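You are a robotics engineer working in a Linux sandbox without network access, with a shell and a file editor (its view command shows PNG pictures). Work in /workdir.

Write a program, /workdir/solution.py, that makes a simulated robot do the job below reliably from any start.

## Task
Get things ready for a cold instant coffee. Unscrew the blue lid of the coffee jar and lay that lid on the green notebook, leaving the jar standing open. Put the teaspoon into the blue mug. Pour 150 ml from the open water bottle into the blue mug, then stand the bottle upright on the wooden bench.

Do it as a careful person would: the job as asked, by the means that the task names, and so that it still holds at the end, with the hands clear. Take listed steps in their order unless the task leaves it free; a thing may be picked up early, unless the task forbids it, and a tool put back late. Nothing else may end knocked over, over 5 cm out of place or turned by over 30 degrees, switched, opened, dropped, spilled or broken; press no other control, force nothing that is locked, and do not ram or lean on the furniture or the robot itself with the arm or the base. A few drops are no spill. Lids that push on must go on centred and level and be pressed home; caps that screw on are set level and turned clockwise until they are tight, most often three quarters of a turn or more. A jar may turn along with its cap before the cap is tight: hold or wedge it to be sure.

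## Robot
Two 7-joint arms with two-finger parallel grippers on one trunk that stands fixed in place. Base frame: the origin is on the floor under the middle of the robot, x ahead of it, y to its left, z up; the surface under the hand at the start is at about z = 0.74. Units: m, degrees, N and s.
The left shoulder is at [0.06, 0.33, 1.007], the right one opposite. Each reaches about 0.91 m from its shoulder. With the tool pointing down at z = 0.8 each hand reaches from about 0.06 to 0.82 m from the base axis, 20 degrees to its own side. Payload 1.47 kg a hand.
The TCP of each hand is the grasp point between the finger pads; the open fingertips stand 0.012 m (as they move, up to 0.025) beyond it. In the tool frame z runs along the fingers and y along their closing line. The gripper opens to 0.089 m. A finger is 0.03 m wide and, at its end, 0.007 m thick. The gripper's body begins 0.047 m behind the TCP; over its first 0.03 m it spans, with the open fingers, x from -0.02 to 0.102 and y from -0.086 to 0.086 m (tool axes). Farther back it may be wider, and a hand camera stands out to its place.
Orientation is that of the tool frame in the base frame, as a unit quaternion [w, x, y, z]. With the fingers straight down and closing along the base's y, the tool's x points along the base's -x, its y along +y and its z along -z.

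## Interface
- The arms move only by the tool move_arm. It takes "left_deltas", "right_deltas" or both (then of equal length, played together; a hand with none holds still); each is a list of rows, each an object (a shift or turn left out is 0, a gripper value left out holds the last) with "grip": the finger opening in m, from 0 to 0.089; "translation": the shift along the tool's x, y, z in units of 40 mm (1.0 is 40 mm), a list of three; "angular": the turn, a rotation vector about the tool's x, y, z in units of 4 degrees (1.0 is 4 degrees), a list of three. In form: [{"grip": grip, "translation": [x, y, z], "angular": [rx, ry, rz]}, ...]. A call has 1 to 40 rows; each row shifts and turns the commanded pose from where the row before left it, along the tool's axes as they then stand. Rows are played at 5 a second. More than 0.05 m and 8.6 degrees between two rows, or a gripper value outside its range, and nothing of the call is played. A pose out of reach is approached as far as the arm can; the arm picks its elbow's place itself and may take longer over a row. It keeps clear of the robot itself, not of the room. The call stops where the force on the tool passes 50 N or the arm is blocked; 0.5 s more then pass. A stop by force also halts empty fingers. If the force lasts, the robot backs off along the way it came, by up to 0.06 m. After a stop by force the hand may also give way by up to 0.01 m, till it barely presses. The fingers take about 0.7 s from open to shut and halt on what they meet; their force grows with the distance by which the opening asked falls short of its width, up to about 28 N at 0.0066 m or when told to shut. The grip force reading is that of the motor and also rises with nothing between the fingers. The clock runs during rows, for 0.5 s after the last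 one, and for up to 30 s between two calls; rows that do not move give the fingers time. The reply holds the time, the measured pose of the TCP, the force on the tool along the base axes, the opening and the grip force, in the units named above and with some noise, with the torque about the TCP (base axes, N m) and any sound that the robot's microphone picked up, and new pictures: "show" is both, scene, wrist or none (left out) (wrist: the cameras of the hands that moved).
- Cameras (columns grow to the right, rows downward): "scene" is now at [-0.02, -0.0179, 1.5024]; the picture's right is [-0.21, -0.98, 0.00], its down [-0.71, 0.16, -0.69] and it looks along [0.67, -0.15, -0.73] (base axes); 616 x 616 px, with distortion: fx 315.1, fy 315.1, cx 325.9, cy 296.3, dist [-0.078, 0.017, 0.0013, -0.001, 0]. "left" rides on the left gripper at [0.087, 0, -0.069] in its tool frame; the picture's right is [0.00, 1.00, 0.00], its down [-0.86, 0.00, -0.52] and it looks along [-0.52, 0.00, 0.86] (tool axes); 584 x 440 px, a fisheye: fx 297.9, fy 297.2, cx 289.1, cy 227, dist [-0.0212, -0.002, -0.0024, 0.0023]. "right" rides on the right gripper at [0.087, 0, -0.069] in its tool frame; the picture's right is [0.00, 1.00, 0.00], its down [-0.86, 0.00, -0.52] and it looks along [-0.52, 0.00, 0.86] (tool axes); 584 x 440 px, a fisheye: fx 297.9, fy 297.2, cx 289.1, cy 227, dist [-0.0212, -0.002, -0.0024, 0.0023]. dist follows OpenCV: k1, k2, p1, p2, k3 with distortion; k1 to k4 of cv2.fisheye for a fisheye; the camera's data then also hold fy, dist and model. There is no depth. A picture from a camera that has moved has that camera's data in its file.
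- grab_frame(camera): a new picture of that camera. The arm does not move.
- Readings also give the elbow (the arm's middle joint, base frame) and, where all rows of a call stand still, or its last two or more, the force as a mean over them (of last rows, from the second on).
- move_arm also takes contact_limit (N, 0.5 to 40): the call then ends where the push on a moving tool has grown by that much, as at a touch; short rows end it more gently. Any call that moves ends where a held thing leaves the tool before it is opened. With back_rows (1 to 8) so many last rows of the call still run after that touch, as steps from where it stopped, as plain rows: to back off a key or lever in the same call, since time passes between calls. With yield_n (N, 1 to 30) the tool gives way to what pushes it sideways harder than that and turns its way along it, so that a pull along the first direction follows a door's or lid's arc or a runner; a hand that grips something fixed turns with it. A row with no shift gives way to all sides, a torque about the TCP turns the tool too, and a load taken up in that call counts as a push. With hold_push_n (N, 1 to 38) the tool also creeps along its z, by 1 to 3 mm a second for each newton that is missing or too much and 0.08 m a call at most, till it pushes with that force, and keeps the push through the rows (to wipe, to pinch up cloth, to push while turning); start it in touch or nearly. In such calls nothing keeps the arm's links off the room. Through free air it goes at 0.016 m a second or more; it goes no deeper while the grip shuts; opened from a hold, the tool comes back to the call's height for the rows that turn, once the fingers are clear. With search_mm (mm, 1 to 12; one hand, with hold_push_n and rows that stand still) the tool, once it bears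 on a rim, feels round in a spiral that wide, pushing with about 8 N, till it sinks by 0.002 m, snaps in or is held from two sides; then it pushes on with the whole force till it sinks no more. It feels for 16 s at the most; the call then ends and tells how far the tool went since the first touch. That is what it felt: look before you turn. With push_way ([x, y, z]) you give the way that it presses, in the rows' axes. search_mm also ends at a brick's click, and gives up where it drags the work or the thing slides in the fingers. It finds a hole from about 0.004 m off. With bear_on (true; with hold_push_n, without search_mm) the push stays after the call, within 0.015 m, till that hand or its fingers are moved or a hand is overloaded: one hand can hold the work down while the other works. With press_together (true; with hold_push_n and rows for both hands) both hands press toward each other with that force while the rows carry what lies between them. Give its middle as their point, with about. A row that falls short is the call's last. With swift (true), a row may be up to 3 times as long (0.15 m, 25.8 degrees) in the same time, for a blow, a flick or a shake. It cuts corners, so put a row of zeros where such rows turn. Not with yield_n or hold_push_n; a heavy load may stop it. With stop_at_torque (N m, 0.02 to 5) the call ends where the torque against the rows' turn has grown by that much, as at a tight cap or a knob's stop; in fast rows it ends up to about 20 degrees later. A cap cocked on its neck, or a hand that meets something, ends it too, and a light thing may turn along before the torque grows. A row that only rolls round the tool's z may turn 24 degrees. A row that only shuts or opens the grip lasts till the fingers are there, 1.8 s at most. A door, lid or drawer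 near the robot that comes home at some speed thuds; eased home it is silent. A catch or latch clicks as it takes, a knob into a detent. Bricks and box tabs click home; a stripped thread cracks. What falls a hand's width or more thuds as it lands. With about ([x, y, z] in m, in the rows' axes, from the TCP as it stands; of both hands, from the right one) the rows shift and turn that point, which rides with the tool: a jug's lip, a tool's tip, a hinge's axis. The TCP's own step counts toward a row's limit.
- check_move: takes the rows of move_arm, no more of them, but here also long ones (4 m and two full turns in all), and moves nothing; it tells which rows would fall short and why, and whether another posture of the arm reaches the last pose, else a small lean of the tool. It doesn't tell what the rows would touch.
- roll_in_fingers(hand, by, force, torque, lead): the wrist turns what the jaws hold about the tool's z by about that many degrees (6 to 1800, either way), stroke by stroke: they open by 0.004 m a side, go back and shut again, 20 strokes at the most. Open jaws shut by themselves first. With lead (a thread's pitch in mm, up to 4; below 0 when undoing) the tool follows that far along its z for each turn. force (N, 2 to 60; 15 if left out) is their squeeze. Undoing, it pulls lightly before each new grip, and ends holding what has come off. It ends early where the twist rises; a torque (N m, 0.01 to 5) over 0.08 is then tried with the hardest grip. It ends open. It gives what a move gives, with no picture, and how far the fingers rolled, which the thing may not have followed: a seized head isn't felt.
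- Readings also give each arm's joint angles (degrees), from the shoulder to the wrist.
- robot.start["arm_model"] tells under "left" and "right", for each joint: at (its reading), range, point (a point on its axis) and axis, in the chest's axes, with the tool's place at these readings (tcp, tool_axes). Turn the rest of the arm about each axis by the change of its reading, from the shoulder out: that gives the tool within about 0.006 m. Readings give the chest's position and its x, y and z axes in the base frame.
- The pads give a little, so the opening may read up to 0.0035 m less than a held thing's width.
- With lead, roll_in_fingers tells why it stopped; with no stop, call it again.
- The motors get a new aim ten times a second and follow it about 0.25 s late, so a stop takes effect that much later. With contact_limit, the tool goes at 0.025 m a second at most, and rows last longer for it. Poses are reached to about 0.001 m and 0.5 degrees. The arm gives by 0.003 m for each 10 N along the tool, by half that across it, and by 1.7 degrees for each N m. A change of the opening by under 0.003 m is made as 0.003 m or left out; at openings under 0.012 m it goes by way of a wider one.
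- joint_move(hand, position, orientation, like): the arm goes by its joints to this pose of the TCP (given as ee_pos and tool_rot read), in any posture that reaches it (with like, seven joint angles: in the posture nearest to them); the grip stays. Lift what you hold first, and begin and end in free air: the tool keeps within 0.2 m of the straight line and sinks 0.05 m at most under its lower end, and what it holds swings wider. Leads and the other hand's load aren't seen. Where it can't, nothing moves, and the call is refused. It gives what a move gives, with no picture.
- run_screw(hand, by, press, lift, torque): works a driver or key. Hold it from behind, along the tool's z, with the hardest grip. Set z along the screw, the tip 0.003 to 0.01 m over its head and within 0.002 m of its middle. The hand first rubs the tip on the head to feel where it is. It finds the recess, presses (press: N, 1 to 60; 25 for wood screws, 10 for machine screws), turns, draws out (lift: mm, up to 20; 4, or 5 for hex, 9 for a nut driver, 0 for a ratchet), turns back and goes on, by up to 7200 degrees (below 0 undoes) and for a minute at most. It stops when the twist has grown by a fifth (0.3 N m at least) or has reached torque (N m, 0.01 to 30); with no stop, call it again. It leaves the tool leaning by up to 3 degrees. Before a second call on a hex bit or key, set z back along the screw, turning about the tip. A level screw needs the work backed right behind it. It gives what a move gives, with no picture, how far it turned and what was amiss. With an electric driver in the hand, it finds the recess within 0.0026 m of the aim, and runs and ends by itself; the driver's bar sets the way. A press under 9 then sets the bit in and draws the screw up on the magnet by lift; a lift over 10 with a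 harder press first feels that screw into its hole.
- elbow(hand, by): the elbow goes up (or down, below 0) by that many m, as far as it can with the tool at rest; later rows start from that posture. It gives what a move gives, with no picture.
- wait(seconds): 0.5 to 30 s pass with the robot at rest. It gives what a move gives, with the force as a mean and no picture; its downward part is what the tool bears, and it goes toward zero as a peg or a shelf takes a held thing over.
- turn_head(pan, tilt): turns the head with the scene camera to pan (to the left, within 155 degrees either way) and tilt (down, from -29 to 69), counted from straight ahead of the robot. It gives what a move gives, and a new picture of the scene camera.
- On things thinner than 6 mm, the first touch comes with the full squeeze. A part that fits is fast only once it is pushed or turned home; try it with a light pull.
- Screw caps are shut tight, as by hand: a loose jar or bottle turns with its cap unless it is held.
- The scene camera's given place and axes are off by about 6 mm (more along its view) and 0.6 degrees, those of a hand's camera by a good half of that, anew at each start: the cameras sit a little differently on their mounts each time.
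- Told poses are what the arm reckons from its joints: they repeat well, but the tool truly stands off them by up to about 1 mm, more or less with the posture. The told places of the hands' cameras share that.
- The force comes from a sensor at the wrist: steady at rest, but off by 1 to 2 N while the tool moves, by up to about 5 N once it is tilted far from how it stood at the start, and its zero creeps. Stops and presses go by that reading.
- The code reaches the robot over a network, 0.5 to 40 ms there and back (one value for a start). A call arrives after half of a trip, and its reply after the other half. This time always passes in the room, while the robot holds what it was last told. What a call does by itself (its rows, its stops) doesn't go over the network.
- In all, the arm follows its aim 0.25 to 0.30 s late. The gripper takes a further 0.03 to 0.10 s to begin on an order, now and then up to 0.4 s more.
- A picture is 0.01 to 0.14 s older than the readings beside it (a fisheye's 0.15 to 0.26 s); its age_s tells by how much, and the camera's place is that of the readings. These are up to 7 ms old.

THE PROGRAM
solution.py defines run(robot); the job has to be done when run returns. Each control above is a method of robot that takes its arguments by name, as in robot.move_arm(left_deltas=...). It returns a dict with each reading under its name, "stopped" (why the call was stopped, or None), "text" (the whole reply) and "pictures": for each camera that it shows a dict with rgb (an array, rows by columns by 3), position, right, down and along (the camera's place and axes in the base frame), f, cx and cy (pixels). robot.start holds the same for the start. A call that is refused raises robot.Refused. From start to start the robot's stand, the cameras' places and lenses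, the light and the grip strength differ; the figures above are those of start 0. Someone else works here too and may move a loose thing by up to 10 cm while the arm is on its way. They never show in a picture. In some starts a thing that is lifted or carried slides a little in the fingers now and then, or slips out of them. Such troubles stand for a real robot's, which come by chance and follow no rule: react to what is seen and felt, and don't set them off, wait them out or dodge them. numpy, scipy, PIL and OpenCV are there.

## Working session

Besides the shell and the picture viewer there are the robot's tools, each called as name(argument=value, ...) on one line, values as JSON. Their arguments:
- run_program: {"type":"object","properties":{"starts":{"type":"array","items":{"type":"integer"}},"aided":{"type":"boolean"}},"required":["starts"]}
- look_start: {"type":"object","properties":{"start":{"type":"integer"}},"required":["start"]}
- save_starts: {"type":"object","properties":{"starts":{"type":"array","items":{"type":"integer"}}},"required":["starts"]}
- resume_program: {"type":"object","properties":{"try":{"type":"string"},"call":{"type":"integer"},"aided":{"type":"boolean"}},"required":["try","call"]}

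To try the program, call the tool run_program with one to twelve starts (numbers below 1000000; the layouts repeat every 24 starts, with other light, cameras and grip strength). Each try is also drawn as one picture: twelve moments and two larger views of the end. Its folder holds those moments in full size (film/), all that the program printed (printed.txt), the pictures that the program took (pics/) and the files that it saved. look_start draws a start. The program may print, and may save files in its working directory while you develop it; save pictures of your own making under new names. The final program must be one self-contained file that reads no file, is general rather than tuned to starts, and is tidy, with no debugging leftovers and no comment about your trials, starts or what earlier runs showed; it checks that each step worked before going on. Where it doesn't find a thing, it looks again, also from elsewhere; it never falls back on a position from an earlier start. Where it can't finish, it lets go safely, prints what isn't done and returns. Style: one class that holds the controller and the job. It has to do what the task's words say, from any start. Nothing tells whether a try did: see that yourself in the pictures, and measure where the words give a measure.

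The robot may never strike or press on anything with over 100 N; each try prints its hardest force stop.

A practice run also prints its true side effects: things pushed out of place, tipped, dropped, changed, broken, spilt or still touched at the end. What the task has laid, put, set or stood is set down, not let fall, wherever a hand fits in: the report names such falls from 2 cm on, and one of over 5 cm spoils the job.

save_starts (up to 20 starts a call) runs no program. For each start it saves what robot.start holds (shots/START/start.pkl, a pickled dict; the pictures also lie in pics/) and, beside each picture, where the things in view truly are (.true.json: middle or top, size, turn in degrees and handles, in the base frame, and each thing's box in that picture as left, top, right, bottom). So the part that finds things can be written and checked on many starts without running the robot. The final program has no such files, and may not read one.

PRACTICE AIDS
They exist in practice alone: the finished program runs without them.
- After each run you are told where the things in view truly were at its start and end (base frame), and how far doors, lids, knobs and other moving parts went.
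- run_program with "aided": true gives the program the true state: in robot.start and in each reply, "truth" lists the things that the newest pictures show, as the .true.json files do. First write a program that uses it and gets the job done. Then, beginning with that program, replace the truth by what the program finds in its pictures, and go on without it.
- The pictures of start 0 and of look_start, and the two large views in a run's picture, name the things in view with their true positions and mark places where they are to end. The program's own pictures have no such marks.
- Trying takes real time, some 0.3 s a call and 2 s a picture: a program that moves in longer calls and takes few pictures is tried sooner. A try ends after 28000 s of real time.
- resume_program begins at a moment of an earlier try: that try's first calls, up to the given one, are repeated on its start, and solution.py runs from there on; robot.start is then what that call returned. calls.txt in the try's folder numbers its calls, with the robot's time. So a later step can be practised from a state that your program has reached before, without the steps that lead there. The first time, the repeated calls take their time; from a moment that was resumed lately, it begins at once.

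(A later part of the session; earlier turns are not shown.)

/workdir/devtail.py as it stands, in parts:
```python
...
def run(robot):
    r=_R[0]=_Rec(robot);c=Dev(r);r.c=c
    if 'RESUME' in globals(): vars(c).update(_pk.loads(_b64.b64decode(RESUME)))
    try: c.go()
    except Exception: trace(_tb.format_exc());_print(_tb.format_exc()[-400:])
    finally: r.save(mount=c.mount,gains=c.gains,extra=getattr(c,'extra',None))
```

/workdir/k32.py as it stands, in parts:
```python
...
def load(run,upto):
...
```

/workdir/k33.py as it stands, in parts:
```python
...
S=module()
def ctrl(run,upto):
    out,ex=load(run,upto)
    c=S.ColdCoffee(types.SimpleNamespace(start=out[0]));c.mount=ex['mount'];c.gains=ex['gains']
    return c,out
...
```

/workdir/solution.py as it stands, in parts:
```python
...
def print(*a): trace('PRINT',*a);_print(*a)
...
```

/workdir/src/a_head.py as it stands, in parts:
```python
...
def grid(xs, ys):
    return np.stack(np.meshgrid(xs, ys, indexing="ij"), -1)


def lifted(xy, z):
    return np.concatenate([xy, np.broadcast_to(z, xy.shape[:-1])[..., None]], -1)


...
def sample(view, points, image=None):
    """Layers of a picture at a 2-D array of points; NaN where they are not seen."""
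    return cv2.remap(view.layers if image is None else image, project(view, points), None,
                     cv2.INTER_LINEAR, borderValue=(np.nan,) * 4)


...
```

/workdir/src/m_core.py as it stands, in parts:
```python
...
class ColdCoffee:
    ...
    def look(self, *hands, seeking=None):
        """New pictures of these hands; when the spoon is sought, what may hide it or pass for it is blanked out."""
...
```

run_program(starts=[0,1,2,3], aided=true)

```text
start 0: the program ran to its end; ended at 521 s after 327 calls; force stops 0; side effects: none; picture: runs/047_start0/film.png
truly, at the start (base frame, m): coffee jar middle [0.34, -0.03, 0.821], turned -90.0 degrees; teaspoon middle [0.33, 0.15, 0.747], turned -90.0 degrees; mug middle [0.35, -0.218, 0.787], turned -90.0 degrees; water bottle middle [0.54, -0.05, 0.846], turned -90.0 degrees; work bench top [0.735, 0.17, 0.74], turned -90.0 degrees; lid middle [0.34, -0.03, 0.893], turned -90.0 degrees; half-built keyboard middle [0.525, 0.24, 0.75], turned -87.0 degrees; letter keycap middle [0.521, 0.311, 0.768], turned -90.0 degrees; letter keycap middle [0.52, 0.33, 0.768], turned -90.0 degrees; letter keycap middle [0.54, 0.317, 0.768], turned -90.0 degrees; letter keycap middle [0.519, 0.349, 0.768], turned -90.0 degrees; letter keycap middle [0.539, 0.336, 0.768], turned -90.0 degrees; letter keycap middle [0.538, 0.355, 0.768], turned -90.0 degrees; red key switch middle [0.642, 0.185, 0.749], turned -96.0 degrees; red key switch middle [0.648, 0.153, 0.749], turned -85.0 degrees; notebook middle [0.58, -0.23, 0.747], turned -90.0 degrees
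truly, at the end (base frame, m): coffee jar middle [0.34, -0.03, 0.821], turned -90.0 degrees; teaspoon middle [0.498, -0.093, 0.748], turned 164.0 degrees; mug middle [0.35, -0.218, 0.787], turned -90.0 degrees; water bottle middle [0.54, -0.05, 0.846], turned -90.0 degrees; work bench top [0.735, 0.17, 0.74], turned -90.0 degrees; lid middle [0.34, -0.03, 0.893], turned -90.0 degrees; letter keycap middle [0.521, 0.311, 0.768], turned -90.0 degrees; letter keycap middle [0.52, 0.33, 0.768], turned -90.0 degrees; letter keycap middle [0.519, 0.349, 0.768], turned -90.0 degrees; letter keycap middle [0.54, 0.317, 0.768], turned -90.0 degrees; letter keycap middle [0.539, 0.336, 0.768], turned -90.0 degrees; letter keycap middle [0.538, 0.355, 0.768], turned -90.0 degrees; half-built keyboard middle [0.525, 0.24, 0.75], turned -87.0 degrees; notebook middle [0.58, -0.23, 0.747], turned -90.0 degrees; stubby screwdriver middle [0.495, 0.46, 0.756], turned -55.0 degrees; letter keycap middle [0.634, 0.293, 0.749], turned -78.0 degrees
truly, parts that move: alt key socket slides from 0 (shut) to 0 (open) mm: -0 at the start, -0 to -0 on the way, -0 at the end; fn key socket slides from 0 (shut) to 0 (open) mm: -0 at the start, -0 to -0 on the way, -0 at the end; ctrl key socket slides from 0 (shut) to 0 (open) mm: -0 at the start, -0 to -0 on the way, -0 at the end; comma key socket slides from 0 (shut) to 0 (open) mm: -0 at the start, -0 to -0 on the way, -0 at the end; dot key socket slides from 0 (shut) to 0 (open) mm: -0 at the start, -0 to -0 on the way, -0 at the end; slash key socket slides from 0 (shut) to 0 (open) mm: -0 at the start, -0 to -0 on the way, -0 at the end; left key socket slides from 0 (shut) to 0 (open) mm: -0 at the start, -0 to -0 on the way, -0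 at the end; letter l key socket slides from 0 (shut) to 0 (open) mm: -0 at the start, -0 to -0 on the way, -0 at the end
Trying again: the spoon has slipped out of the fingers.
Trying again: no hand has a clear way to the spoon.
Trying again: the spoon is not in the fingers.
Trying again: no hand has a clear way to the spoon.
Trying again: no hand has a clear way to the spoon.
FAILED ('no hand has a clear way to the spoon', 'spoon') drops left 1

start 1: the program ran to its end; ended at 601 s after 381 calls; force stops 0; side effects: none; picture: runs/047_start1/film.png
truly, at the start (base frame, m): coffee jar middle [0.34, 0.07, 0.821], turned -90.0 degrees; teaspoon middle [0.33, 0.25, 0.747], turned -90.0 degrees; mug middle [0.35, -0.118, 0.787], turned -90.0 degrees; water bottle middle [0.54, 0.05, 0.846], turned -90.0 degrees; work bench top [0.735, 0.27, 0.74], turned -90.0 degrees; lid middle [0.34, 0.07, 0.893], turned -90.0 degrees; notebook middle [0.58, -0.13, 0.747], turned -90.0 degrees
truly, at the end (base frame, m): coffee jar middle [0.34, 0.07, 0.821], turned -90.0 degrees; teaspoon middle [0.439, 0.235, 0.757], turned -153.0 degrees; mug middle [0.35, -0.118, 0.787], turned -90.0 degrees; water bottle middle [0.54, 0.05, 0.846], turned -90.0 degrees; work bench top [0.735, 0.27, 0.74], turned -90.0 degrees; alt key socket middle [0.49, 0.29, 0.747], slid to -0.0 (shut 0.0, open 0.0); fn key socket middle [0.491, 0.272, 0.747], slid to -0.0 (shut 0.0, open 0.0); comma key socket middle [0.508, 0.306, 0.747], slid to -0.0 (shut 0.0, open 0.0); letter keycap middle [0.521, 0.411, 0.768], turned -90.0 degrees; dot key socket middle [0.509, 0.287, 0.747], slid to -0.0 (shut 0.0, open 0.0); letter keycap middle [0.52, 0.43, 0.768], turned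 -90.0 degrees; half-built keyboard middle [0.525, 0.34, 0.75], turned -87.0 degrees; slash key socket middle [0.51, 0.268, 0.747], slid to -0.0 (shut 0.0, open 0.0); letter keycap middle [0.519, 0.449, 0.768], turned -90.0 degrees; letter l key socket middle [0.527, 0.297, 0.747], slid to -0.0 (shut 0.0, open 0.0); left key socket middle [0.493, 0.234, 0.747], slid to -0.0 (shut 0.0, open 0.0)
truly, parts that move: right key socket slides from 0 (shut) to 0 (open) mm: -0 at the start, -0 to -0 on the way, -0 at the end; down key socket slides from 0 (shut) to 0 (open) mm: -0 at the start, -0 to -0 on the way, -0 at the end; left key socket slides from 0 (shut) to 0 (open) mm: -0 at the start, -0 to -0 on the way, -0 at the end; ctrl key socket slides from 0 (shut) to 0 (open) mm: -0 at the start, -0 to -0 on the way, -0 at the end; end key socket slides from 0 (shut) to 0 (open) mm: -0 at the start, -0 to -0 on the way, -0 at the end; up key socket slides from 0 (shut) to 0 (open) mm: -0 at the start, -0 to -0 on the way, -0 at the end; shift key socket slides from 0 (shut) to 0 (open) mm: -0 at the start, -0 to -0 on the way, -0 at the end; fn key socket slides from 0 (shut) to 0 (open) mm: -0 at the start, -0 to -0 on the way, -0 at the end
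Trying again: the spoon has slipped out of the fingers.
Trying again: the spoon has slipped out of the fingers.
Trying again: the spoon is not in the fingers.
Trying again: the spoon is not where it was.
Trying again: the spoon is not in the fingers.
FAILED ('the spoon is not where it was', 'spoon') drops left 0

start 2: the program ran to its end; ended at 803 s after 422 calls; force stops 0; side effects: none; picture: runs/047_start2/film.png
truly, at the start (base frame, m): coffee jar middle [0.34, 0.02, 0.821], turned -90.0 degrees; teaspoon middle [0.33, 0.2, 0.747], turned -90.0 degrees; mug middle [0.35, -0.168, 0.787], turned -90.0 degrees; water bottle middle [0.54, 0.0, 0.846], turned -90.0 degrees; work bench top [0.735, 0.22, 0.74], turned -90.0 degrees; lid middle [0.34, 0.02, 0.893], turned -90.0 degrees; half-built keyboard middle [0.525, 0.29, 0.75], turned -87.0 degrees; letter keycap middle [0.521, 0.361, 0.768], turned -90.0 degrees; letter keycap middle [0.52, 0.38, 0.768], turned -90.0 degrees; letter keycap middle [0.54, 0.367, 0.768], turned -90.0 degrees
truly, at the end (base frame, m): coffee jar middle [0.34, 0.02, 0.821], turned -90.0 degrees; teaspoon middle [0.497, 0.145, 0.761], turned -167.0 degrees; mug middle [0.35, -0.168, 0.787], turned -90.0 degrees; water bottle middle [0.54, 0.0, 0.846], turned -90.0 degrees; work bench top [0.735, 0.22, 0.74], turned -90.0 degrees; lid middle [0.34, 0.02, 0.893], turned -90.0 degrees; letter keycap middle [0.521, 0.361, 0.768], turned -90.0 degrees; letter keycap middle [0.54, 0.367, 0.768], turned -90.0 degrees; letter keycap middle [0.52, 0.38, 0.768], turned -90.0 degrees; letter keycap middle [0.539, 0.386, 0.768], turned -90.0 degrees; letter keycap middle [0.519, 0.399, 0.768], turned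 -90.0 degrees; letter keycap middle [0.538, 0.405, 0.768], turned -90.0 degrees; half-built keyboard middle [0.525, 0.29, 0.75], turned -87.0 degrees; letter o key socket middle [0.546, 0.253, 0.747], slid to -0.0 (shut 0.0, open 0.0); comma key socket middle [0.508, 0.256, 0.747], slid to -0.0 (shut 0.0, open 0.0); letter l key socket middle [0.527, 0.247, 0.747], slid to -0.0 (shut 0.0, open 0.0)
truly, parts that move: ctrl key socket slides from 0 (shut) to 0 (open) mm: -0 at the start, -0 to -0 on the way, -0 at the end; fn key socket slides from 0 (shut) to 0 (open) mm: -0 at the start, -0 to -0 on the way, -0 at the end; left key socket slides from 0 (shut) to 0 (open) mm: -0 at the start, -0 to -0 on the way, -0 at the end; alt key socket slides from 0 (shut) to 0 (open) mm: -0 at the start, -0 to -0 on the way, -0 at the end; down key socket slides from 0 (shut) to 0 (open) mm: -0 at the start, -0 to -0 on the way, -0 at the end; shift key socket slides from 0 (shut) to 0 (open) mm: -0 at the start, -0 to -0 on the way, -0 at the end; slash key socket slides from 0 (shut) to 0 (open) mm: -0 at the start, -0 to -0 on the way, -0 at the end; right key socket slides from 0 (shut) to 0 (open) mm: -0 at the start, -0 to -0 on the way, -0 at the end
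Trying again: the spoon has slipped out of the fingers.
Trying again: the spoon has slipped out of the fingers.
Trying again: the spoon is not to be seen.
FAILED ('call budget',) drops left 0

start 3: the program ran to its end; ended at 766 s after 421 calls; force stops 0; side effects: none; picture: runs/047_start3/film.png
truly, at the start (base frame, m): coffee jar middle [0.34, -0.03, 0.821], turned -90.0 degrees; teaspoon middle [0.33, 0.15, 0.747], turned -90.0 degrees; mug middle [0.35, -0.218, 0.787], turned -90.0 degrees; water bottle middle [0.54, -0.05, 0.846], turned -90.0 degrees; work bench top [0.735, 0.17, 0.74], turned -90.0 degrees; lid middle [0.34, -0.03, 0.893], turned -90.0 degrees; half-built keyboard middle [0.525, 0.24, 0.75], turned -87.0 degrees; letter keycap middle [0.521, 0.311, 0.768], turned -90.0 degrees; letter keycap middle [0.52, 0.33, 0.768], turned -90.0 degrees; letter keycap middle [0.54, 0.317, 0.768], turned -90.0 degrees; notebook middle [0.58, -0.23, 0.747], turned -90.0 degrees; letter keycap middle [0.539, 0.336, 0.768], turned -90.0 degrees; letter keycap middle [0.519, 0.349, 0.768], turned -90.0 degrees
truly, at the end (base frame, m): coffee jar middle [0.34, -0.03, 0.821], turned -90.0 degrees; teaspoon middle [0.46, 0.144, 0.758], turned -151.0 degrees; mug middle [0.35, -0.218, 0.787], turned -90.0 degrees; water bottle middle [0.54, -0.05, 0.846], turned -90.0 degrees; work bench top [0.735, 0.17, 0.74], turned -90.0 degrees; lid middle [0.34, -0.03, 0.893], turned -90.0 degrees; right key socket middle [0.495, 0.096, 0.747], slid to -0.0 (shut 0.0, open 0.0); end key socket middle [0.514, 0.097, 0.747], slid to -0.0 (shut 0.0, open 0.0); page down key socket middle [0.532, 0.098, 0.747], slid to -0.0 (shut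 0.0, open 0.0); down key socket middle [0.494, 0.115, 0.747], slid to -0.0 (shut 0.0, open 0.0); up key socket middle [0.513, 0.116, 0.747], slid to -0.0 (shut 0.0, open 0.0); page up key socket middle [0.551, 0.099, 0.747], slid to -0.0 (shut 0.0, open 0.0); notebook middle [0.58, -0.23, 0.747], turned -90.0 degrees; left key socket middle [0.493, 0.134, 0.747], slid to -0.0 (shut 0.0, open 0.0); home key socket middle [0.57, 0.1, 0.747], slid to -0.0 (shut 0.0, open 0.0); enter key socket middle [0.531, 0.128, 0.747], slid to -0.0 (shut 0.0, open 0.0)
truly, parts that move: alt key socket slides from 0 (shut) to 0 (open) mm: -0 at the start, -0 to -0 on the way, -0 at the end; fn key socket slides from 0 (shut) to 0 (open) mm: -0 at the start, -0 to -0 on the way, -0 at the end; comma key socket slides from 0 (shut) to 0 (open) mm: -0 at the start, -0 to -0 on the way, -0 at the end; ctrl key socket slides from 0 (shut) to 0 (open) mm: -0 at the start, -0 to -0 on the way, -0 at the end; dot key socket slides from 0 (shut) to 0 (open) mm: -0 at the start, -0 to -0 on the way, -0 at the end; slash key socket slides from 0 (shut) to 0 (open) mm: -0 at the start, -0 to -0 on the way, -0 at the end; left key socket slides from 0 (shut) to 0 (open) mm: -0 at the start, -0 to -0 on the way, -0 at the end; letter l key socket slides from 0 (shut) to 0 (open) mm: -0 at the start, -0 to -0 on the way, -0 at the end
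Trying again: the spoon has slipped out of the fingers.
Trying again: the spoon is not to be seen.
Trying again: the spoon is not to be seen.
FAILED ('call budget',) drops left 1
```

```bash
cd /workdir && for d in runs/047*; do echo == $d; grep -E "FELL|TRUTH|DROP|STOP|PINCH|PRINT|lower|check_spoon|locate spoon [2-9]" $d/trace.txt | grep -v "changed by as much" | cut -c1-130; done
```

```text
== runs/047_start0
6 locate spoon 4 0.700 [  0.3332   0.1723 -86.8419] 0.782 [-167.  172.]
20 TRUTH before pinch [0.33, 0.15, 0.747] -90.000 0
20 PINCH True [  0.3332   0.1723 -86.8419]
32 lower left True [0.3331 0.1774 0.7681]
35 PINCHED left 0.008 [ 0.0354 -0.7062 -0.7071]
43 DROP 0.831 left [ 0.3874 -0.1181  0.9677]
46 PRINT Trying again: the spoon has slipped out of the fingers.
62 locate spoon 4 0.150 [ 0.4471 -0.1497 86.9629] 0.359 [ 60. -32.]
62 locate spoon 2 0.150 [ 0.3846 -0.088   8.6352] 0.441 [-3. 30.]
62 locate spoon 2 0.150 [ 0.3855 -0.1017 12.4499] 0.419 [-2. 16.]
62 locate spoon 4 0.150 [ 0.4471 -0.1497 86.9629] 0.359 [ 60. -32.]
69 locate spoon 2 0.100 [  0.5204  -0.0999 168.5625] 0.635 [-0. -2.]
73 locate spoon 2 0.020 [  0.5202  -0.0999 168.5412] 0.637 [-0.  0.]
73 check_spoon True
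81 TRUTH before pinch [0.498, -0.093, 0.748] 164.000 176
81 PINCH True [  0.5202  -0.0999 168.5412]
91 PINCH False [  0.5202  -0.0999 168.5412]
101 PRINT Trying again: no hand has a clear way to the spoon.
117 locate spoon 4 0.150 [  0.4518  -0.0124 -85.5711] 0.328 [-68.  87.]
117 locate spoon 2 0.150 [ 0.3946 -0.0857 10.7502] 0.457 [-126.   14.]
117 locate spoon 2 0.150 [ 0.391  -0.0992  8.7478] 0.440 [-129.    1.]
117 locate spoon 4 0.150 [  0.4518  -0.0124 -85.5711] 0.328 [-68.  87.]
126 locate spoon 2 0.100 [ 0.3833 -0.0839  6.1698] 0.610 [-130.   12.]
130 locate spoon 2 0.020 [ 0.3833 -0.0841  6.3387] 0.608 [ 0. -0.]
130 check_spoon True
138 TRUTH before pinch [0.498, -0.093, 0.748] 164.000 176
138 PINCH True [ 0.3833 -0.0841  6.3387]
148 PINCH False [ 0.3833 -0.0841  6.3387]
155 lower right True [ 0.3979 -0.0827  0.768 ]
159 PRINT Trying again: the spoon is not in the fingers.
176 locate spoon 4 0.150 [ 0.4473 -0.1525 86.7544] 0.326 [ 64. -68.]
176 locate spoon 2 0.150 [  0.5139  -0.0986 157.4037] 0.429 [131. -15.]
176 locate spoon 2 0.150 [ 0.3879 -0.0979  9.6737] 0.449 [  5. -14.]
176 locate spoon 4 0.150 [ 0.4473 -0.1525 86.7544] 0.326 [ 64. -68.]
183 locate spoon 2 0.100 [  0.5234  -0.1005 168.9794] 0.614 [ 4. -2.]
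187 locate spoon 2 0.020 [  0.526   -0.102  165.7863] 0.605 [ 3. -1.]
187 check_spoon True
195 TRUTH before pinch [0.498, -0.093, 0.748] 164.000 176
195 PINCH True [  0.526   -0.102  165.7863]
205 PINCH False [  0.526   -0.102  165.7863]
215 PRINT Trying again: no hand has a clear way to the spoon.
231 locate spoon 4 0.150 [  0.4511  -0.0121 -87.42  ] 0.339 [-75.  90.]
231 locate spoon 2 0.150 [ 0.3866 -0.0864 10.74  ] 0.467 [-139.   16.]
231 locate spoon 2 0.150 [ 0.3915 -0.1001  9.6921] 0.436 [-135.    2.]
231 locate spoon 4 0.150 [  0.4511  -0.0121 -87.42  ] 0.339 [-75.  90.]
240 locate spoon 2 0.100 [ 0.3877 -0.0881 12.5913] 0.597 [-128.    8.]
244 locate spoon 2 0.020 [ 0.3871 -0.0873 11.9911] 0.615 [-1.  1.]
244 check_spoon True
252 TRUTH before pinch [0.498, -0.093, 0.748] 164.000 176
252 PINCH True [ 0.3871 -0.0873 11.9911]
262 PINCH False [ 0.3871 -0.0873 11.9911]
272 PRINT Trying again: no hand has a clear way to the spoon.
288 locate spoon 4 0.150 [ 0.4477 -0.1478 88.4251] 0.347 [ 61. -61.]
288 locate spoon 2 0.150 [  0.5138  -0.099  157.3243] 0.436 [127. -12.]
288 locate spoon 2 0.150 [ 0.3879 -0.0986  9.2512] 0.445 [  1. -11.]
288 locate spoon 4 0.150 [ 0.4477 -0.1478 88.4251] 0.347 [ 61. -61.]
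295 locate spoon 2 0.100 [  0.5196  -0.0995 169.0548] 0.653 [-0. -1.]
299 locate spoon 2 0.020 [  0.5196  -0.0995 169.0507] 0.653 [-0. -0.]
299 check_spoon True
307 TRUTH before pinch [0.498, -0.093, 0.748] 164.000 176
307 PINCH True [  0.5196  -0.0995 169.0507]
317 PINCH False [  0.5196  -0.0995 169.0507]
327 PRINT FAILED ('no hand has a clear way to the spoon', 'spoon') drops left 1
== runs/047_start1
6 locate spoon 4 0.700 [  0.3369   0.269  -94.1203] 0.658 [-163.  269.]
20 TRUTH before pinch [0.33, 0.25, 0.747] -90.000 0
20 PINCH True [  0.3369   0.269  -94.1203]
32 lower left True [0.3376 0.2756 0.7683]
35 PINCHED left 0.007 [-0.0524 -0.7055 -0.7068]
43 DROP 0.876 left [ 0.3763 -0.0405  0.969 ]
46 PRINT Trying again: the spoon has slipped out of the fingers.
66 locate spoon 4 0.150 [  0.5023  -0.0137 175.8224] 0.588 [126.  27.]
74 TRUTH before pinch [0.481, -0.011, 0.747] 175.000 13
74 PINCH True [  0.5023  -0.0137 175.8224]
84 PINCH False [  0.5023  -0.0137 175.8224]
91 lower left True [ 0.4658 -0.0105  0.765 ]
94 PINCHED left 0.006 [-0.0041 -0.0018 -1.    ]
99 lower left True [0.3083 0.1824 0.7664]
121 locate spoon 4 0.150 [   0.3344    0.1955 -153.2409] 0.649 [-6. -4.]
122 TRUTH before pinch [0.314, 0.187, 0.747] -152.000 13
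122 PINCH True [   0.3344    0.1955 -153.2409]
134 lower left True [0.3404 0.1986 0.7681]
137 PINCHED left 0.007 [-0.6325 -0.3144 -0.7078]
144 DROP 0.266 left [0.334  0.1809 0.9703]
147 PRINT Trying again: the spoon has slipped out of the fingers.
163 locate spoon 4 0.150 [0.3357 0.2078 5.7508] 0.448 [ 1. 27.]
163 locate spoon 2 0.150 [0.335  0.2135 5.0838] 0.575 [-0. 32.]
171 TRUTH before pinch [0.439, 0.235, 0.757] -153.000 12
171 PINCH True [0.335  0.2135 5.0838]
205 PINCH False [0.335  0.2135 5.0838]
216 lower left True [0.3206 0.2121 0.7654]
220 PRINT Trying again: the spoon is not in the fingers.
237 locate spoon 4 0.150 [ 0.3377  0.195  18.8428] 0.422 [  3. -18.]
237 locate spoon 2 0.150 [ 0.3313  0.2193 -0.4891] 0.474 [-4.  6.]
237 locate spoon 2 0.150 [ 0.3364  0.1908 20.046 ] 0.482 [  1. -23.]
237 locate spoon 4 0.150 [ 0.3377  0.195  18.8428] 0.422 [  3. -18.]
244 locate spoon 2 0.100 [  0.3552   0.3514 -86.2201] 0.764 [-101.  111.]
248 locate spoon 2 0.020 [  0.3552   0.3512 -86.3343] 0.764 [-0. -0.]
248 check_spoon True
256 TRUTH before pinch [0.439, 0.235, 0.757] -153.000 12
256 PINCH True [  0.3552   0.3512 -86.3343]
262 PRINT Trying again: the spoon is not where it was.
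282 locate spoon 4 0.150 [0.33   0.2169 1.8213] 0.520 [ -25. -134.]
290 TRUTH before pinch [0.439, 0.235, 0.757] -153.000 12
290 PINCH True [0.33   0.2169 1.8213]
324 PINCH False [0.33   0.2169 1.8213]
335 lower left True [0.3262 0.2164 0.7688]
339 PRINT Trying again: the spoon is not in the fingers.
356 locate spoon 4 0.150 [ 0.3389  0.1897 23.3293] 0.428 [  9. -27.]
356 locate spoon 2 0.150 [ 0.3364  0.193  20.0122] 0.485 [  6. -24.]
356 locate spoon 2 0.150 [   0.4511    0.2476 -148.4067] 0.505 [121.  31.]
356 locate spoon 4 0.150 [ 0.3389  0.1897 23.3293] 0.428 [  9. -27.]
363 locate spoon 2 0.100 [  0.3554   0.3505 -82.8321] 0.725 [-101.  110.]
367 locate spoon 2 0.020 [  0.3554   0.3502 -82.9249] 0.726 [ 0. -0.]
367 check_spoon True
375 TRUTH before pinch [0.439, 0.235, 0.757] -153.000 12
375 PINCH True [  0.3554   0.3502 -82.9249]
381 PRINT FAILED ('the spoon is not where it was', 'spoon') drops left 0
== runs/047_start2
6 locate spoon 4 0.700 [  0.3288   0.2192 -88.9571] 0.730 [-171.  219.]
20 TRUTH before pinch [0.33, 0.2, 0.747] -90.000 0
20 PINCH True [  0.3288   0.2192 -88.9571]
32 lower left True [0.329  0.2265 0.7681]
35 PINCHED left 0.007 [ 0.0109 -0.7071 -0.7071]
42 DROP 0.572 left [0.4291 0.0506 0.9694]
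45 PRINT Trying again: the spoon has slipped out of the fingers.
61 locate spoon 4 0.150 [   0.5619    0.0943 -164.4242] 0.459 [133.  44.]
61 locate spoon 2 0.150 [   0.5619    0.0945 -164.5801] 0.629 [133.  44.]
69 TRUTH before pinch [0.544, 0.089, 0.747] -164.000 5
69 PINCH True [   0.5619    0.0945 -164.5801]
79 PINCH False [   0.5619    0.0945 -164.5801]
90 lower left True [0.5579 0.0931 0.7682]
93 PINCHED left 0.007 [-0.3292 -0.0939 -0.9396]
98 lower left True [0.3374 0.1176 0.7694]
120 locate spoon 4 0.150 [   0.3418    0.1192 -150.0013] 0.749 [ 2. -1.]
121 TRUTH before pinch [0.325, 0.11, 0.747] -150.000 5
121 PINCH True [   0.3418    0.1192 -150.0013]
133 lower left True [0.3474 0.1232 0.7679]
136 PINCHED left 0.007 [-0.6109 -0.3489 -0.7107]
143 DROP 0.341 left [0.3884 0.1164 0.9703]
146 PRINT Trying again: the spoon has slipped out of the fingers.
162 locate spoon 4 0.150 [ 0.4497  0.0679 85.0144] 0.401 [ 61. -49.]
162 locate spoon 2 0.150 [ 0.449   0.0706 85.1696] 0.395 [ 61. -46.]
162 locate spoon 2 0.150 [ 0.4451  0.0633 86.7787] 0.450 [ 57. -53.]
162 locate spoon 4 0.150 [ 0.4497  0.0679 85.0144] 0.401 [ 61. -49.]
169 locate spoon 2 0.100 [ 0.2939  0.2252 -7.5334] 0.442 [-159.   16.]
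173 locate spoon 2 0.020 [ 0.294   0.2248 -7.379 ] 0.441 [ 0. -0.]
173 locate spoon 2 0.020 [ 0.294   0.2248 -7.379 ] 0.441 [ 0. -0.]
180 locate spoon 2 0.100 [ 0.4476  0.0605 88.4963] 0.506 [0. 0.]
184 locate spoon 2 0.020 [ 0.4477  0.0605 88.4877] 0.505 [0. 0.]
184 locate spoon 2 0.020 [ 0.4477  0.0605 88.4877] 0.505 [0. 0.]
184 check_spoon False
221 locate spoon 6 0.250 [ 0.4505  0.0663 86.385 ] 0.372 [ 62. -50.]
221 locate spoon 3 0.250 [ 0.4492  0.0751 87.9777] 0.394 [ 61. -41.]
221 locate spoon 3 0.250 [  0.4846   0.0706 118.2976] 0.381 [ 96. -46.]
221 locate spoon 6 0.250 [ 0.4505  0.0663 86.385 ] 0.372 [ 62. -50.]
228 locate spoon 2 0.100 [ 0.3946  0.1112 22.8916] 0.432 [  2. -20.]
232 locate spoon 2 0.020 [ 0.3966  0.1091 25.125 ] 0.422 [ 2. -2.]
232 locate spoon 2 0.020 [ 0.3966  0.1091 25.125 ] 0.422 [ 2. -2.]
239 locate spoon 2 0.100 [  0.4534   0.2006 -87.3784] 0.507 [  7. 139.]
243 locate spoon 2 0.020 [ 0.4472  0.0619 88.0353] 0.518 [  -6. -139.]
243 locate spoon 2 0.020 [ 0.4472  0.0619 88.0353] 0.518 [  -6. -139.]
243 check_spoon False
259 locate spoon 4 0.400 [ 0.448   0.0662 84.6837] 0.393 [  28. -114.]
259 locate spoon 2 0.400 [  0.4511   0.21   -88.5851] 0.388 [31. 30.]
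259 locate spoon 2 0.400 [   0.5225    0.1379 -177.2193] 0.372 [102. -42.]
259 locate spoon 4 0.400 [ 0.448   0.0662 84.6837] 0.393 [  28. -114.]
266 locate spoon 2 0.100 [ 0.4479  0.0613 89.8577] 0.465 [ 56. -56.]
270 locate spoon 2 0.020 [ 0.4486  0.0635 87.5076] 0.450 [1. 2.]
270 locate spoon 2 0.020 [ 0.4486  0.0635 87.5076] 0.450 [1. 2.]
277 locate spoon 2 0.100 [  0.4535   0.2009 -86.2778] 0.481 [  7. 138.]
281 locate spoon 2 0.020 [ 0.4478  0.0623 87.9738] 0.492 [  -6. -139.]
281 locate spoon 2 0.020 [ 0.4478  0.0623 87.9738] 0.492 [  -6. -139.]
281 check_spoon False
297 locate spoon 4 0.400 [  0.4425   0.0394 176.5254] 0.223 [ 23. 219.]
297 locate spoon 2 0.400 [ 0.2523 -0.2751 25.1609] 0.346 [-168.  -95.]
297 locate spoon 2 0.400 [  0.3296  -0.3026 162.3174] 0.339 [ -90. -123.]
297 locate spoon 4 0.400 [  0.4425   0.0394 176.5254] 0.223 [ 23. 219.]
304 locate spoon 2 0.100 [  0.5182   0.1088 157.1136] 0.423 [ 3. -0.]
308 locate spoon 2 0.020 [ 0.4513  0.073  84.6794] 0.456 [-67. -36.]
308 locate spoon 2 0.020 [ 0.4513  0.073  84.6794] 0.456 [-67. -36.]
315 locate spoon 2 0.100 [ 0.4483  0.0623 86.8832] 0.499 [1. 1.]
319 locate spoon 2 0.020 [ 0.4482  0.0624 86.9583] 0.498 [-0.  0.]
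319 locate spoon 2 0.020 [ 0.4482  0.0624 86.9583] 0.498 [-0.  0.]
319 check_spoon False
319 PRINT Trying again: the spoon is not to be seen.
335 locate spoon 4 0.150 [ 0.45    0.0674 85.532 ] 0.410 [ 62. -49.]
335 locate spoon 2 0.150 [   0.3085    0.2327 -174.3783] 0.414 [-80. 116.]
335 locate spoon 2 0.150 [ 0.4455  0.0584 89.7469] 0.430 [ 57. -58.]
335 locate spoon 4 0.150 [ 0.45    0.0674 85.532 ] 0.410 [ 62. -49.]
342 locate spoon 2 0.100 [ 0.3897  0.1173 16.678 ] 0.422 [-58.  57.]
346 locate spoon 2 0.020 [ 0.3899  0.1163 17.6312] 0.419 [ 0. -1.]
346 locate spoon 2 0.020 [ 0.3899  0.1163 17.6312] 0.419 [ 0. -1.]
353 locate spoon 2 0.100 [ 0.4484  0.0627 86.8642] 0.507 [1. 0.]
357 locate spoon 2 0.020 [ 0.4484  0.0628 86.8471] 0.509 [-0.  0.]
357 locate spoon 2 0.020 [ 0.4484  0.0628 86.8471] 0.509 [-0.  0.]
357 check_spoon False
394 locate spoon 6 0.250 [ 0.4496  0.0645 87.4835] 0.389 [ 61. -52.]
394 locate spoon 3 0.250 [ 0.4505  0.0713 85.3671] 0.380 [ 62. -45.]
394 locate spoon 3 0.250 [ 0.4494  0.0642 86.9457] 0.399 [ 61. -52.]
394 locate spoon 6 0.250 [ 0.4496  0.0645 87.4835] 0.389 [ 61. -52.]
401 locate spoon 2 0.100 [ 0.4493  0.0752 86.2847] 0.448 [1. 0.]
405 locate spoon 2 0.020 [ 0.4494  0.0752 86.2648] 0.449 [ 0. -0.]
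405 locate spoon 2 0.020 [ 0.4494  0.0752 86.2648] 0.449 [ 0. -0.]
412 locate spoon 2 0.100 [ 0.4482  0.0631 86.4081] 0.503 [ 0. -1.]
416 locate spoon 2 0.020 [ 0.4482  0.0631 86.6922] 0.505 [-0.  0.]
416 locate spoon 2 0.020 [ 0.4482  0.0631 86.6922] 0.505 [-0.  0.]
416 check_spoon False
422 PRINT FAILED ('call budget',) drops left 0
== runs/047_start3
6 locate spoon 4 0.700 [  0.3312   0.1732 -86.0402] 0.752 [-169.  173.]
20 TRUTH before pinch [0.33, 0.15, 0.747] -90.000 0
20 PINCH True [  0.3312   0.1732 -86.0402]
32 lower left True [0.3308 0.1793 0.7682]
35 PINCHED left 0.007 [ 0.0464 -0.7087 -0.704 ]
42 DROP 0.359 left [0.3592 0.0926 0.9699]
45 PRINT Trying again: the spoon has slipped out of the fingers.
65 locate spoon 4 0.150 [  0.4415   0.0553 103.5085] 0.376 [ 82. -37.]
65 locate spoon 2 0.150 [ 0.3616  0.0992 21.2487] 0.409 [3. 7.]
65 locate spoon 2 0.150 [ 0.4437  0.0556 93.7031] 0.414 [ 85. -37.]
65 locate spoon 4 0.150 [  0.4415   0.0553 103.5085] 0.376 [ 82. -37.]
72 locate spoon 2 0.100 [0.3583 0.1162 5.6726] 0.414 [-108.  -28.]
76 locate spoon 2 0.020 [ 0.3585  0.1115 10.0911] 0.423 [ 0. -5.]
76 locate spoon 2 0.020 [ 0.3585  0.1115 10.0911] 0.423 [ 0. -5.]
85 locate spoon 2 0.100 [   0.4699    0.1647 -136.5421] 0.388 [ 28. 107.]
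89 locate spoon 2 0.020 [   0.4701    0.1619 -141.3034] 0.389 [ 0. -3.]
89 locate spoon 2 0.020 [   0.4701    0.1619 -141.3034] 0.389 [ 0. -3.]
89 check_spoon False
126 locate spoon 6 0.250 [ 0.4442  0.0546 94.8464] 0.374 [ 85. -38.]
126 locate spoon 3 0.250 [ 0.371   0.0853 36.5155] 0.401 [12. -7.]
126 locate spoon 3 0.250 [ 0.3937  0.0606 65.5235] 0.368 [ 35. -32.]
126 locate spoon 6 0.250 [ 0.4442  0.0546 94.8464] 0.374 [ 85. -38.]
133 locate spoon 2 0.100 [   0.4682    0.1437 -159.5859] 0.450 [-0. -0.]
137 locate spoon 2 0.020 [   0.4682    0.1433 -160.0689] 0.447 [ 0. -0.]
137 locate spoon 2 0.020 [   0.4682    0.1433 -160.0689] 0.447 [ 0. -0.]
146 locate spoon 2 0.100 [   0.4744    0.1518 -149.2097] 0.349 [ 3. -8.]
150 locate spoon 2 0.020 [   0.4725    0.159  -145.7255] 0.393 [-2.  7.]
150 locate spoon 2 0.020 [   0.4725    0.159  -145.7255] 0.393 [-2.  7.]
150 check_spoon False
166 locate spoon 4 0.400 [ 0.4435  0.051  98.3901] 0.365 [  24. -129.]
166 locate spoon 2 0.400 [   0.3076    0.2455 -175.9703] 0.408 [-112.   66.]
166 locate spoon 2 0.400 [ 0.4047  0.0551 75.9248] 0.374 [ -15. -125.]
166 locate spoon 4 0.400 [ 0.4435  0.051  98.3901] 0.365 [  24. -129.]
173 locate spoon 2 0.100 [   0.468     0.1436 -159.9352] 0.433 [-7. -4.]
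177 locate spoon 2 0.020 [   0.468     0.1436 -159.9328] 0.433 [ 0. -0.]
177 locate spoon 2 0.020 [   0.468     0.1436 -159.9328] 0.433 [ 0. -0.]
186 locate spoon 2 0.100 [   0.4744    0.1512 -150.2841] 0.368 [ 4. -9.]
190 locate spoon 2 0.020 [   0.4744    0.1511 -150.2971] 0.366 [ 0. -0.]
190 locate spoon 2 0.020 [   0.4744    0.1511 -150.2971] 0.366 [ 0. -0.]
190 check_spoon False
206 locate spoon 4 0.400 [ 0.4137  0.0594 85.6833] 0.256 [ -6. 239.]
206 locate spoon 2 0.400 [  0.4417  -0.0046 179.5207] 0.210 [ 22. 175.]
206 locate spoon 2 0.400 [ 0.4098  0.0561 77.1158] 0.295 [-10. 236.]
206 locate spoon 4 0.400 [ 0.4137  0.0594 85.6833] 0.256 [ -6. 239.]
213 locate spoon 2 0.100 [ 0.3627  0.1117 10.8421] 0.429 [-9. 18.]
217 locate spoon 2 0.020 [ 0.3624  0.1115 10.9598] 0.428 [-0. -0.]
217 locate spoon 2 0.020 [ 0.3624  0.1115 10.9598] 0.428 [-0. -0.]
226 locate spoon 2 0.100 [   0.473     0.1592 -145.25  ] 0.407 [1. 0.]
230 locate spoon 2 0.020 [   0.4736    0.1593 -145.723 ] 0.412 [1. 0.]
230 locate spoon 2 0.020 [   0.4736    0.1593 -145.723 ] 0.412 [1. 0.]
230 check_spoon False
230 PRINT Trying again: the spoon is not to be seen.
250 locate spoon 4 0.150 [ 0.4438  0.0558 94.774 ] 0.394 [ 85. -37.]
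250 locate spoon 2 0.150 [  0.4149   0.1986 -87.2804] 0.362 [ 56. 106.]
250 locate spoon 2 0.150 [ 0.443   0.0551 94.1937] 0.421 [ 84. -37.]
250 locate spoon 4 0.150 [ 0.4438  0.0558 94.774 ] 0.394 [ 85. -37.]
257 locate spoon 2 0.100 [   0.4682    0.144  -159.5022] 0.467 [-0. -1.]
261 locate spoon 2 0.020 [   0.4682    0.1441 -159.4226] 0.465 [0. 0.]
261 locate spoon 2 0.020 [   0.4682    0.1441 -159.4226] 0.465 [0. 0.]
268 locate spoon 2 0.100 [  0.441    0.0561 101.1558] 0.444 [33. -2.]
272 locate spoon 2 0.020 [  0.4409   0.0561 101.049 ] 0.444 [-0. -0.]
272 locate spoon 2 0.020 [  0.4409   0.0561 101.049 ] 0.444 [-0. -0.]
272 check_spoon False
309 locate spoon 6 0.250 [  0.4425   0.0547 103.9621] 0.373 [ 83. -38.]
309 locate spoon 3 0.250 [  0.4415   0.0559 102.3068] 0.406 [ 82. -37.]
309 locate spoon 3 0.250 [ 0.3953  0.0617 63.8759] 0.381 [ 36. -31.]
309 locate spoon 6 0.250 [  0.4425   0.0547 103.9621] 0.373 [ 83. -38.]
316 locate spoon 2 0.100 [   0.4684    0.1444 -159.1274] 0.446 [1. 1.]
320 locate spoon 2 0.020 [   0.4685    0.1434 -160.4066] 0.447 [ 0. -1.]
320 locate spoon 2 0.020 [   0.4685    0.1434 -160.4066] 0.447 [ 0. -1.]
327 locate spoon 2 0.100 [ 0.4081  0.0554 78.7133] 0.413 [ 2. -2.]
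331 locate spoon 2 0.020 [ 0.4077  0.0553 78.353 ] 0.417 [-0. -0.]
331 locate spoon 2 0.020 [ 0.4077  0.0553 78.353 ] 0.417 [-0. -0.]
331 check_spoon False
347 locate spoon 4 0.400 [ 0.4432  0.051  98.2523] 0.363 [  23. -129.]
347 locate spoon 2 0.400 [   0.3529    0.2505 -167.4585] 0.388 [-67.  71.]
347 locate spoon 2 0.400 [ 0.4041  0.0557 73.5563] 0.379 [ -16. -124.]
347 locate spoon 4 0.400 [ 0.4432  0.051  98.2523] 0.363 [  23. -129.]
354 locate spoon 2 0.100 [   0.4677    0.1426 -160.9788] 0.436 [ 2. -1.]
358 locate spoon 2 0.020 [   0.4679    0.1436 -159.5911] 0.431 [0. 1.]
358 locate spoon 2 0.020 [   0.4679    0.1436 -159.5911] 0.431 [0. 1.]
367 locate spoon 2 0.100 [  0.4151   0.1877 -85.3545] 0.407 [-30. 132.]
371 locate spoon 2 0.020 [  0.4152   0.1878 -85.3667] 0.408 [0. 0.]
371 locate spoon 2 0.020 [  0.4152   0.1878 -85.3667] 0.408 [0. 0.]
371 check_spoon False
387 locate spoon 4 0.400 [ 0.4122  0.0611 83.4385] 0.212 [ -8. 241.]
387 locate spoon 2 0.400 [   0.4477   -0.006  -180.5486] 0.217 [ 28. 174.]
387 locate spoon 2 0.400 [ 0.4096  0.0528 76.5713] 0.285 [-10. 233.]
387 locate spoon 4 0.400 [ 0.4122  0.0611 83.4385] 0.212 [ -8. 241.]
394 locate spoon 2 0.100 [  0.3563   0.1378 -12.0121] 0.431 [-32.  61.]
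398 locate spoon 2 0.020 [ 0.3619  0.1101 12.531 ] 0.428 [  6. -28.]
398 locate spoon 2 0.020 [ 0.3619  0.1101 12.531 ] 0.428 [  6. -28.]
405 locate spoon 2 0.100 [ 0.4087  0.0564 76.5368] 0.420 [ 3. -1.]
409 locate spoon 2 0.020 [ 0.4088  0.0558 76.6165] 0.422 [ 0. -1.]
409 locate spoon 2 0.020 [ 0.4088  0.0558 76.6165] 0.422 [ 0. -1.]
409 check_spoon False
409 PRINT Trying again: the spoon is not to be seen.
421 PRINT FAILED ('call budget',) drops left 1
```

```bash
cd /workdir && cat > k40.py <<'E'
import glob,pickle,os,numpy as np,re
import solution
np.set_printoptions(precision=3,suppress=True)
for d in sorted(glob.glob('runs/*')):
    p=d+'/printed.txt'
    if not os.path.exists(p) or int(d[5:8])>44: continue
    t=open(p).read()
    if 'slipped' not in t: continue
    print(d[5:],[l[:60].replace('Trying again: ','') for l in t.splitlines() if l.strip()][:6])
    if not os.path.exists(d+'/log.pkl'): continue
    try: log,_=pickle.load(open(d+'/log.pkl','rb'))
    except Exception as e: print('  ',e); continue
    t0=None
    for a,b in zip(log,log[1:]):
        la,lb=a.get('mem',{}).get('load',{}),b.get('mem',{}).get('load',{})
        for h in lb:
            if h not in la: t0=b
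        for h in la:
            if h not in lb and b.get(h+'_finger_gap',1)<la[h].gap-0.004 and t0:
                print('    ',la[h].name,'call',b['n'],'after',round(b['time']-t0['time'],1),'s; from',np.array(t0[h+'_ee_pos']),'prev',np.array(a[h+'_ee_pos']),'at',np.array(b[h+'_ee_pos']),(b.get('stopped') or '')[:40])
E
python3 k40.py
```

```text
018_start0 ['recognise jar [ 0.3396 -0.0314] 0.7', 'recognise mug [ 0.3493 -0.2009] 0.85', 'recognise bottle [ 0.5416 -0.0501] 0.84', 'recognise notebook [ 0.5774 -0.2458] 0.79', 'recognise spoon [  0.3313   0.1707 -90.1364] 0.71', 'survey done 12']
   Ran out of input
018_start1 ['recognise jar [0.3398 0.07  ] 0.87', 'recognise mug [ 0.3515 -0.1016] 0.7', 'recognise bottle [0.5409 0.0505] 0.88', 'recognise notebook [ 0.5809 -0.1391] 0.78', 'recognise spoon [  0.33     0.2685 -89.2684] 0.59', 'survey done 12']
   Ran out of input
024_start10 ['the spoon is not where it was.', 'the spoon has slipped out of the fingers.', 'the left hand has no clear way.', 'the left hand has no clear way.', 'the left hand has no clear way.', 'the left hand has no clear way.']Traceback (most recent call last):
  File "/workdir/k40.py", line 20, in <module>
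    print('    ',la[h].name,'call',b['n'],'after',round(b['time']-t0['time'],1),'s; from',np.array(t0[h+'_ee_pos']),'prev',np.array(a[h+'_ee_pos']),'at',np.array(b[h+'_ee_pos']),(b.get('stopped') or '')[:40])
                                                                                                                                    ~^^^^^^^^^^^^^
KeyError: 'left_ee_pos'
```

```bash
cd /workdir && sed -i "s/^    t0=None/    t0=None; log=[x for x in log if 'left_ee_pos' in x]/; s/\[:6\])$/[:3])/" k40.py && python3 k40.py | cut -c1-220 | grep -v "^018\|Ran out"; grep -l "spoon has slipped" runs/*/printed.txt | wc -l; ls runs | awk -F_ '$1>=19 && $1<=36' | wc -l
```

```text
024_start10 ['the spoon is not where it was.', 'the spoon has slipped out of the fingers.', 'the left hand has no clear way.']
     spoon call 129 after 16.9 s; from [0.257 0.225 0.769] prev [0.24  0.209 0.855] at [0.24  0.21  0.934] stopped in row 3 (left hand): the held t
026_start19 ['the spoon is not where it was.', 'the spoon has slipped out of the fingers.', 'the spoon has slipped out of the fingers.']
     spoon call 122 after 4.0 s; from [0.331 0.228 0.769] prev [0.331 0.227 0.776] at [0.329 0.216 0.831] stopped in row 11 (left hand): the held 
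     spoon call 166 after 4.8 s; from [0.343 0.246 0.769] prev [0.343 0.246 0.777] at [0.336 0.234 0.837] stopped in row 11 (left hand): the held 
026_start43 ['the lid has slipped out of the fingers.', 'the spoon is not where it was.', 'the spoon has slipped out of the fingers.']
     lid call 56 after 42.1 s; from [0.339 0.02  0.913] prev [ 0.577 -0.185  0.882] at [ 0.577 -0.184  0.854] stopped in row 2 (right hand): the held 
     spoon call 183 after 8.2 s; from [0.282 0.224 0.77 ] prev [0.283 0.225 0.778] at [0.267 0.206 0.855] stopped in row 22 (left hand): the held 
026_start44 ['the bottle has slipped out of the fingers.', 'Done; the mug holds about 153 ml.']
     bottle call 147 after 36.6 s; from [ 0.539 -0.001  0.85 ] prev [ 0.54  -0.001  0.874] at [ 0.258 -0.186  0.896] stopped in row 22 (right hand): the forc
027_start42 ['the spoon has slipped out of the fingers.', 'Done; the mug holds about 150 ml.']
     spoon call 95 after 14.3 s; from [0.329 0.224 0.769] prev [0.312 0.209 0.854] at [0.312 0.209 0.912] stopped in row 3 (left hand): the held t
027_start46 ['the bottle has slipped out of the fingers.', 'Done; the mug holds about 148 ml.']
     bottle call 147 after 37.1 s; from [0.54  0.001 0.85 ] prev [0.54  0.001 0.889] at [ 0.256 -0.184  0.903] stopped in row 22 (right hand): the forc
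029_start60 ['the spoon has slipped out of the fingers.', 'Done; the mug holds about 152 ml.']
029_start65 ['the spoon has slipped out of the fingers.', 'Done; the mug holds about 148 ml.']
029_start67 ['the lid has slipped out of the fingers.', 'the lid has slipped out of the fingers.', 'the lid has slipped out of the fingers.']
029_start69 ['the spoon has slipped out of the fingers.', 'the spoon is not where it was.', 'the spoon has slipped out of the fingers.']
032_start2400 ['the spoon has slipped out of the fingers.', 'the spoon has slipped out of the fingers.', 'Done; the mug holds about 149 ml.']
036_start7217 ['the spoon has slipped out of the fingers.', 'the left hand has no clear way.', 'the left hand has no clear way.']
21
86
```

```bash
cd /workdir && cat k33.py k32.py | head -60; ls runs/047_start1/pics | sed -n 1,200p | tr '\n' ' ' | cut -c1-1500
```

```text
from k32 import *
S=module()
def ctrl(run,upto):
    out,ex=load(run,upto)
    c=S.ColdCoffee(types.SimpleNamespace(start=out[0]));c.mount=ex['mount'];c.gains=ex['gains']
    return c,out
if __name__=='__main__':
  ims=[]
  for run,bowl in(('runs/045_start0',(0.446,0.131)),('runs/045_start2',(0.553,0.102))):
    c,out=ctrl(run,25)
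    views=[c.view(h,s) for s in out[:4] for h in S.HANDS]
    cl=out[-1]['mem']['clutter']
    xs=np.arange(0.8,0.16,-0.001);ys=np.arange(0.62,-0.5,-0.001)
    P=S.lifted(S.grid(xs,ys),0.75)
    rgb=np.nanmedian([S.sample(v,P,v.rgb) for v in views],0)
    g=np.nanmedian([S.greyness(S.sample(v,P)) for v in views],0)
    im=(255*np.clip(np.nan_to_num(rgb)/255,0,1)**0.6).astype(np.uint8)[...,::-1].copy()
    for x,y in cl: cv2.circle(im,(int((0.62-y)*1000),int((0.8-x)*1000)),1,(0,0,255),-1)
    cv2.circle(im,(int((0.62-bowl[1])*1000),int((0.8-bowl[0])*1000)),15,(255,0,0),1)
    gi=cv2.cvtColor((255*np.clip(np.nan_to_num(g)/0.6+0.2,0,1)).astype(np.uint8),cv2.COLOR_GRAY2BGR)
    ims.append(np.hstack([im,gi]))
  cv2.imwrite('v/a.png',cv2.resize(np.vstack(ims),None,fx=0.8,fy=0.8,interpolation=cv2.INTER_AREA))
from off import *
import pickle
def load(run,upto):
    log,ex=pickle.load(open(f'{run}/log.pkl','rb'))
    files={h:sorted(glob.glob(f'{run}/pics/*_{h}.png'),key=lambda f:int(os.path.basename(f).split('_')[0])) for h in('left','right')};k={'left':0,'right':0};out=[]
    for st in log[:upto]:
        for h in('left','right'):
            if h in st['pictures']:
                while np.abs(np.array(json.load(open(files[h][k[h]][:-3]+'json'))['position'])-st['pictures'][h]['position']).max()>2e-4:k[h]+=1
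                st['pictures'][h]['rgb']=cv2.imread(files[h][k[h]])[...,::-1].copy();st['pictures'][h]['file']=files[h][k[h]];k[h]+=1
        if st['pictures']:out.append(st)
    return out,ex
if __name__=='__main__':
    for run,lo,hi in(('runs/045_start0',240,420),('runs/045_start2',97,300)):
        out,ex=load(run,hi); print([(s['n'],''.join(h[0] for h in s['pictures'])) for s in out if s['n']>lo])
000_left.json 000_left.png 000_right.json 000_right.png 000_scene.json 000_scene.png 002_left.json 002_left.png 002_right.json 002_right.png 005_left.json 005_left.png 005_right.json 005_right.png 007_left.json 007_left.png 007_right.json 007_right.png 023_left.json 023_left.png 023_right.json 023_right.png 024_left.json 024_left.png 024_right.json 024_right.png 031_left.json 031_left.png 033_left.json 033_left.png 036_left.json 036_left.png 038_left.json 038_left.png 064_left.json 064_left.png 064_right.json 064_right.png 074_left.json 074_left.png 074_right.json 074_right.png 089_left.json 089_left.png 089_right.json 089_right.png 090_left.json 090_left.png 090_right.json 090_right.png 134_left.json 134_left.png 134_right.json 134_right.png 140_left.json 140_left.png 140_right.json 140_right.png 148_left.json 148_left.png 148_right.json 148_right.png 153_left.json 153_left.png 156_left.json 156_left.png 158_left.json 158_left.png 160_left.json 160_left.png 182_left.json 182_left.png 182_right.json 182_right.png 187_left.json 187_left.png 187_right.json 187_right.png 201_left.json 201_left.png 201_right.json 201_right.png 202_left.json 202_left.png 202_right.json 202_right.png 260_left.json 260_left.png 260_right.json 260_right.png 265_left.json 265_left.png 265_right.json 265_right.png 276_left.json 276_left.png 280_left.json 280_left.png 291_left.json 291_left.png 291_right.json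 291_right.png 292_left.json 292_left.png 292_right.json 292_right.png 298_left.json 298_left.pn
```

```bash
cd /workdir && cat > k41.py <<'E'
from k33 import *
import warnings;warnings.simplefilter('ignore')
def sview(c,st,h):
    m=st['mem'];c.places=m['places'];c.clutter=m['clutter'];c.state=st;c.load={}
    c.snapshot=lambda *hs:st
    return c.look(h,seeking='spoon')[0]
def top(v,x0,y0,z=0.75,w=0.26,px=0.0007):
    P=S.lifted(S.grid(np.arange(x0+w/2,x0-w/2,-px),np.arange(y0+w/2,y0-w/2,-px)),z)
    return (255*np.clip(np.nan_to_num(S.sample(v,P,v.rgb))/255,0,1)**0.7).astype(np.uint8)[...,::-1]
if __name__=='__main__':
    rows=[]
    for run,ns,xy in(('runs/047_start1',(150,245),(0.41,0.25)),('runs/047_start3',(50,90),(0.43,0.12)),('runs/047_start2',(150,182),(0.45,0.12))):
        c,out=ctrl(run,ns[1]+1)
        vs=[(st['n'],h,sview(c,st,h)) for st in out if st['n']>=ns[0] for h in S.HANDS if h in st['pictures']]
        print([(n,h[0]) for n,h,v in vs])
        pick=vs[:2]+vs[-2:] if '1' in run[-1] else vs[:1]+vs[4:7]
        rows.append(np.hstack([top(v,*xy) for n,h,v in pick]))
    cv2.imwrite('v/a.png',np.vstack(rows))
E
python3 k41.py
```

```text
[(152, 'l'), (152, 'r'), (157, 'l'), (157, 'r'), (170, 'l'), (170, 'r'), (171, 'l'), (171, 'r'), (226, 'l'), (226, 'r'), (231, 'l'), (231, 'r'), (241, 'l'), (244, 'l')]
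[(50, 'l'), (50, 'r'), (59, 'l'), (59, 'r'), (69, 'l'), (72, 'l'), (80, 'r'), (85, 'r')]
[(151, 'l'), (151, 'r'), (156, 'l'), (156, 'r'), (166, 'l'), (169, 'l'), (177, 'r'), (180, 'r')]
```

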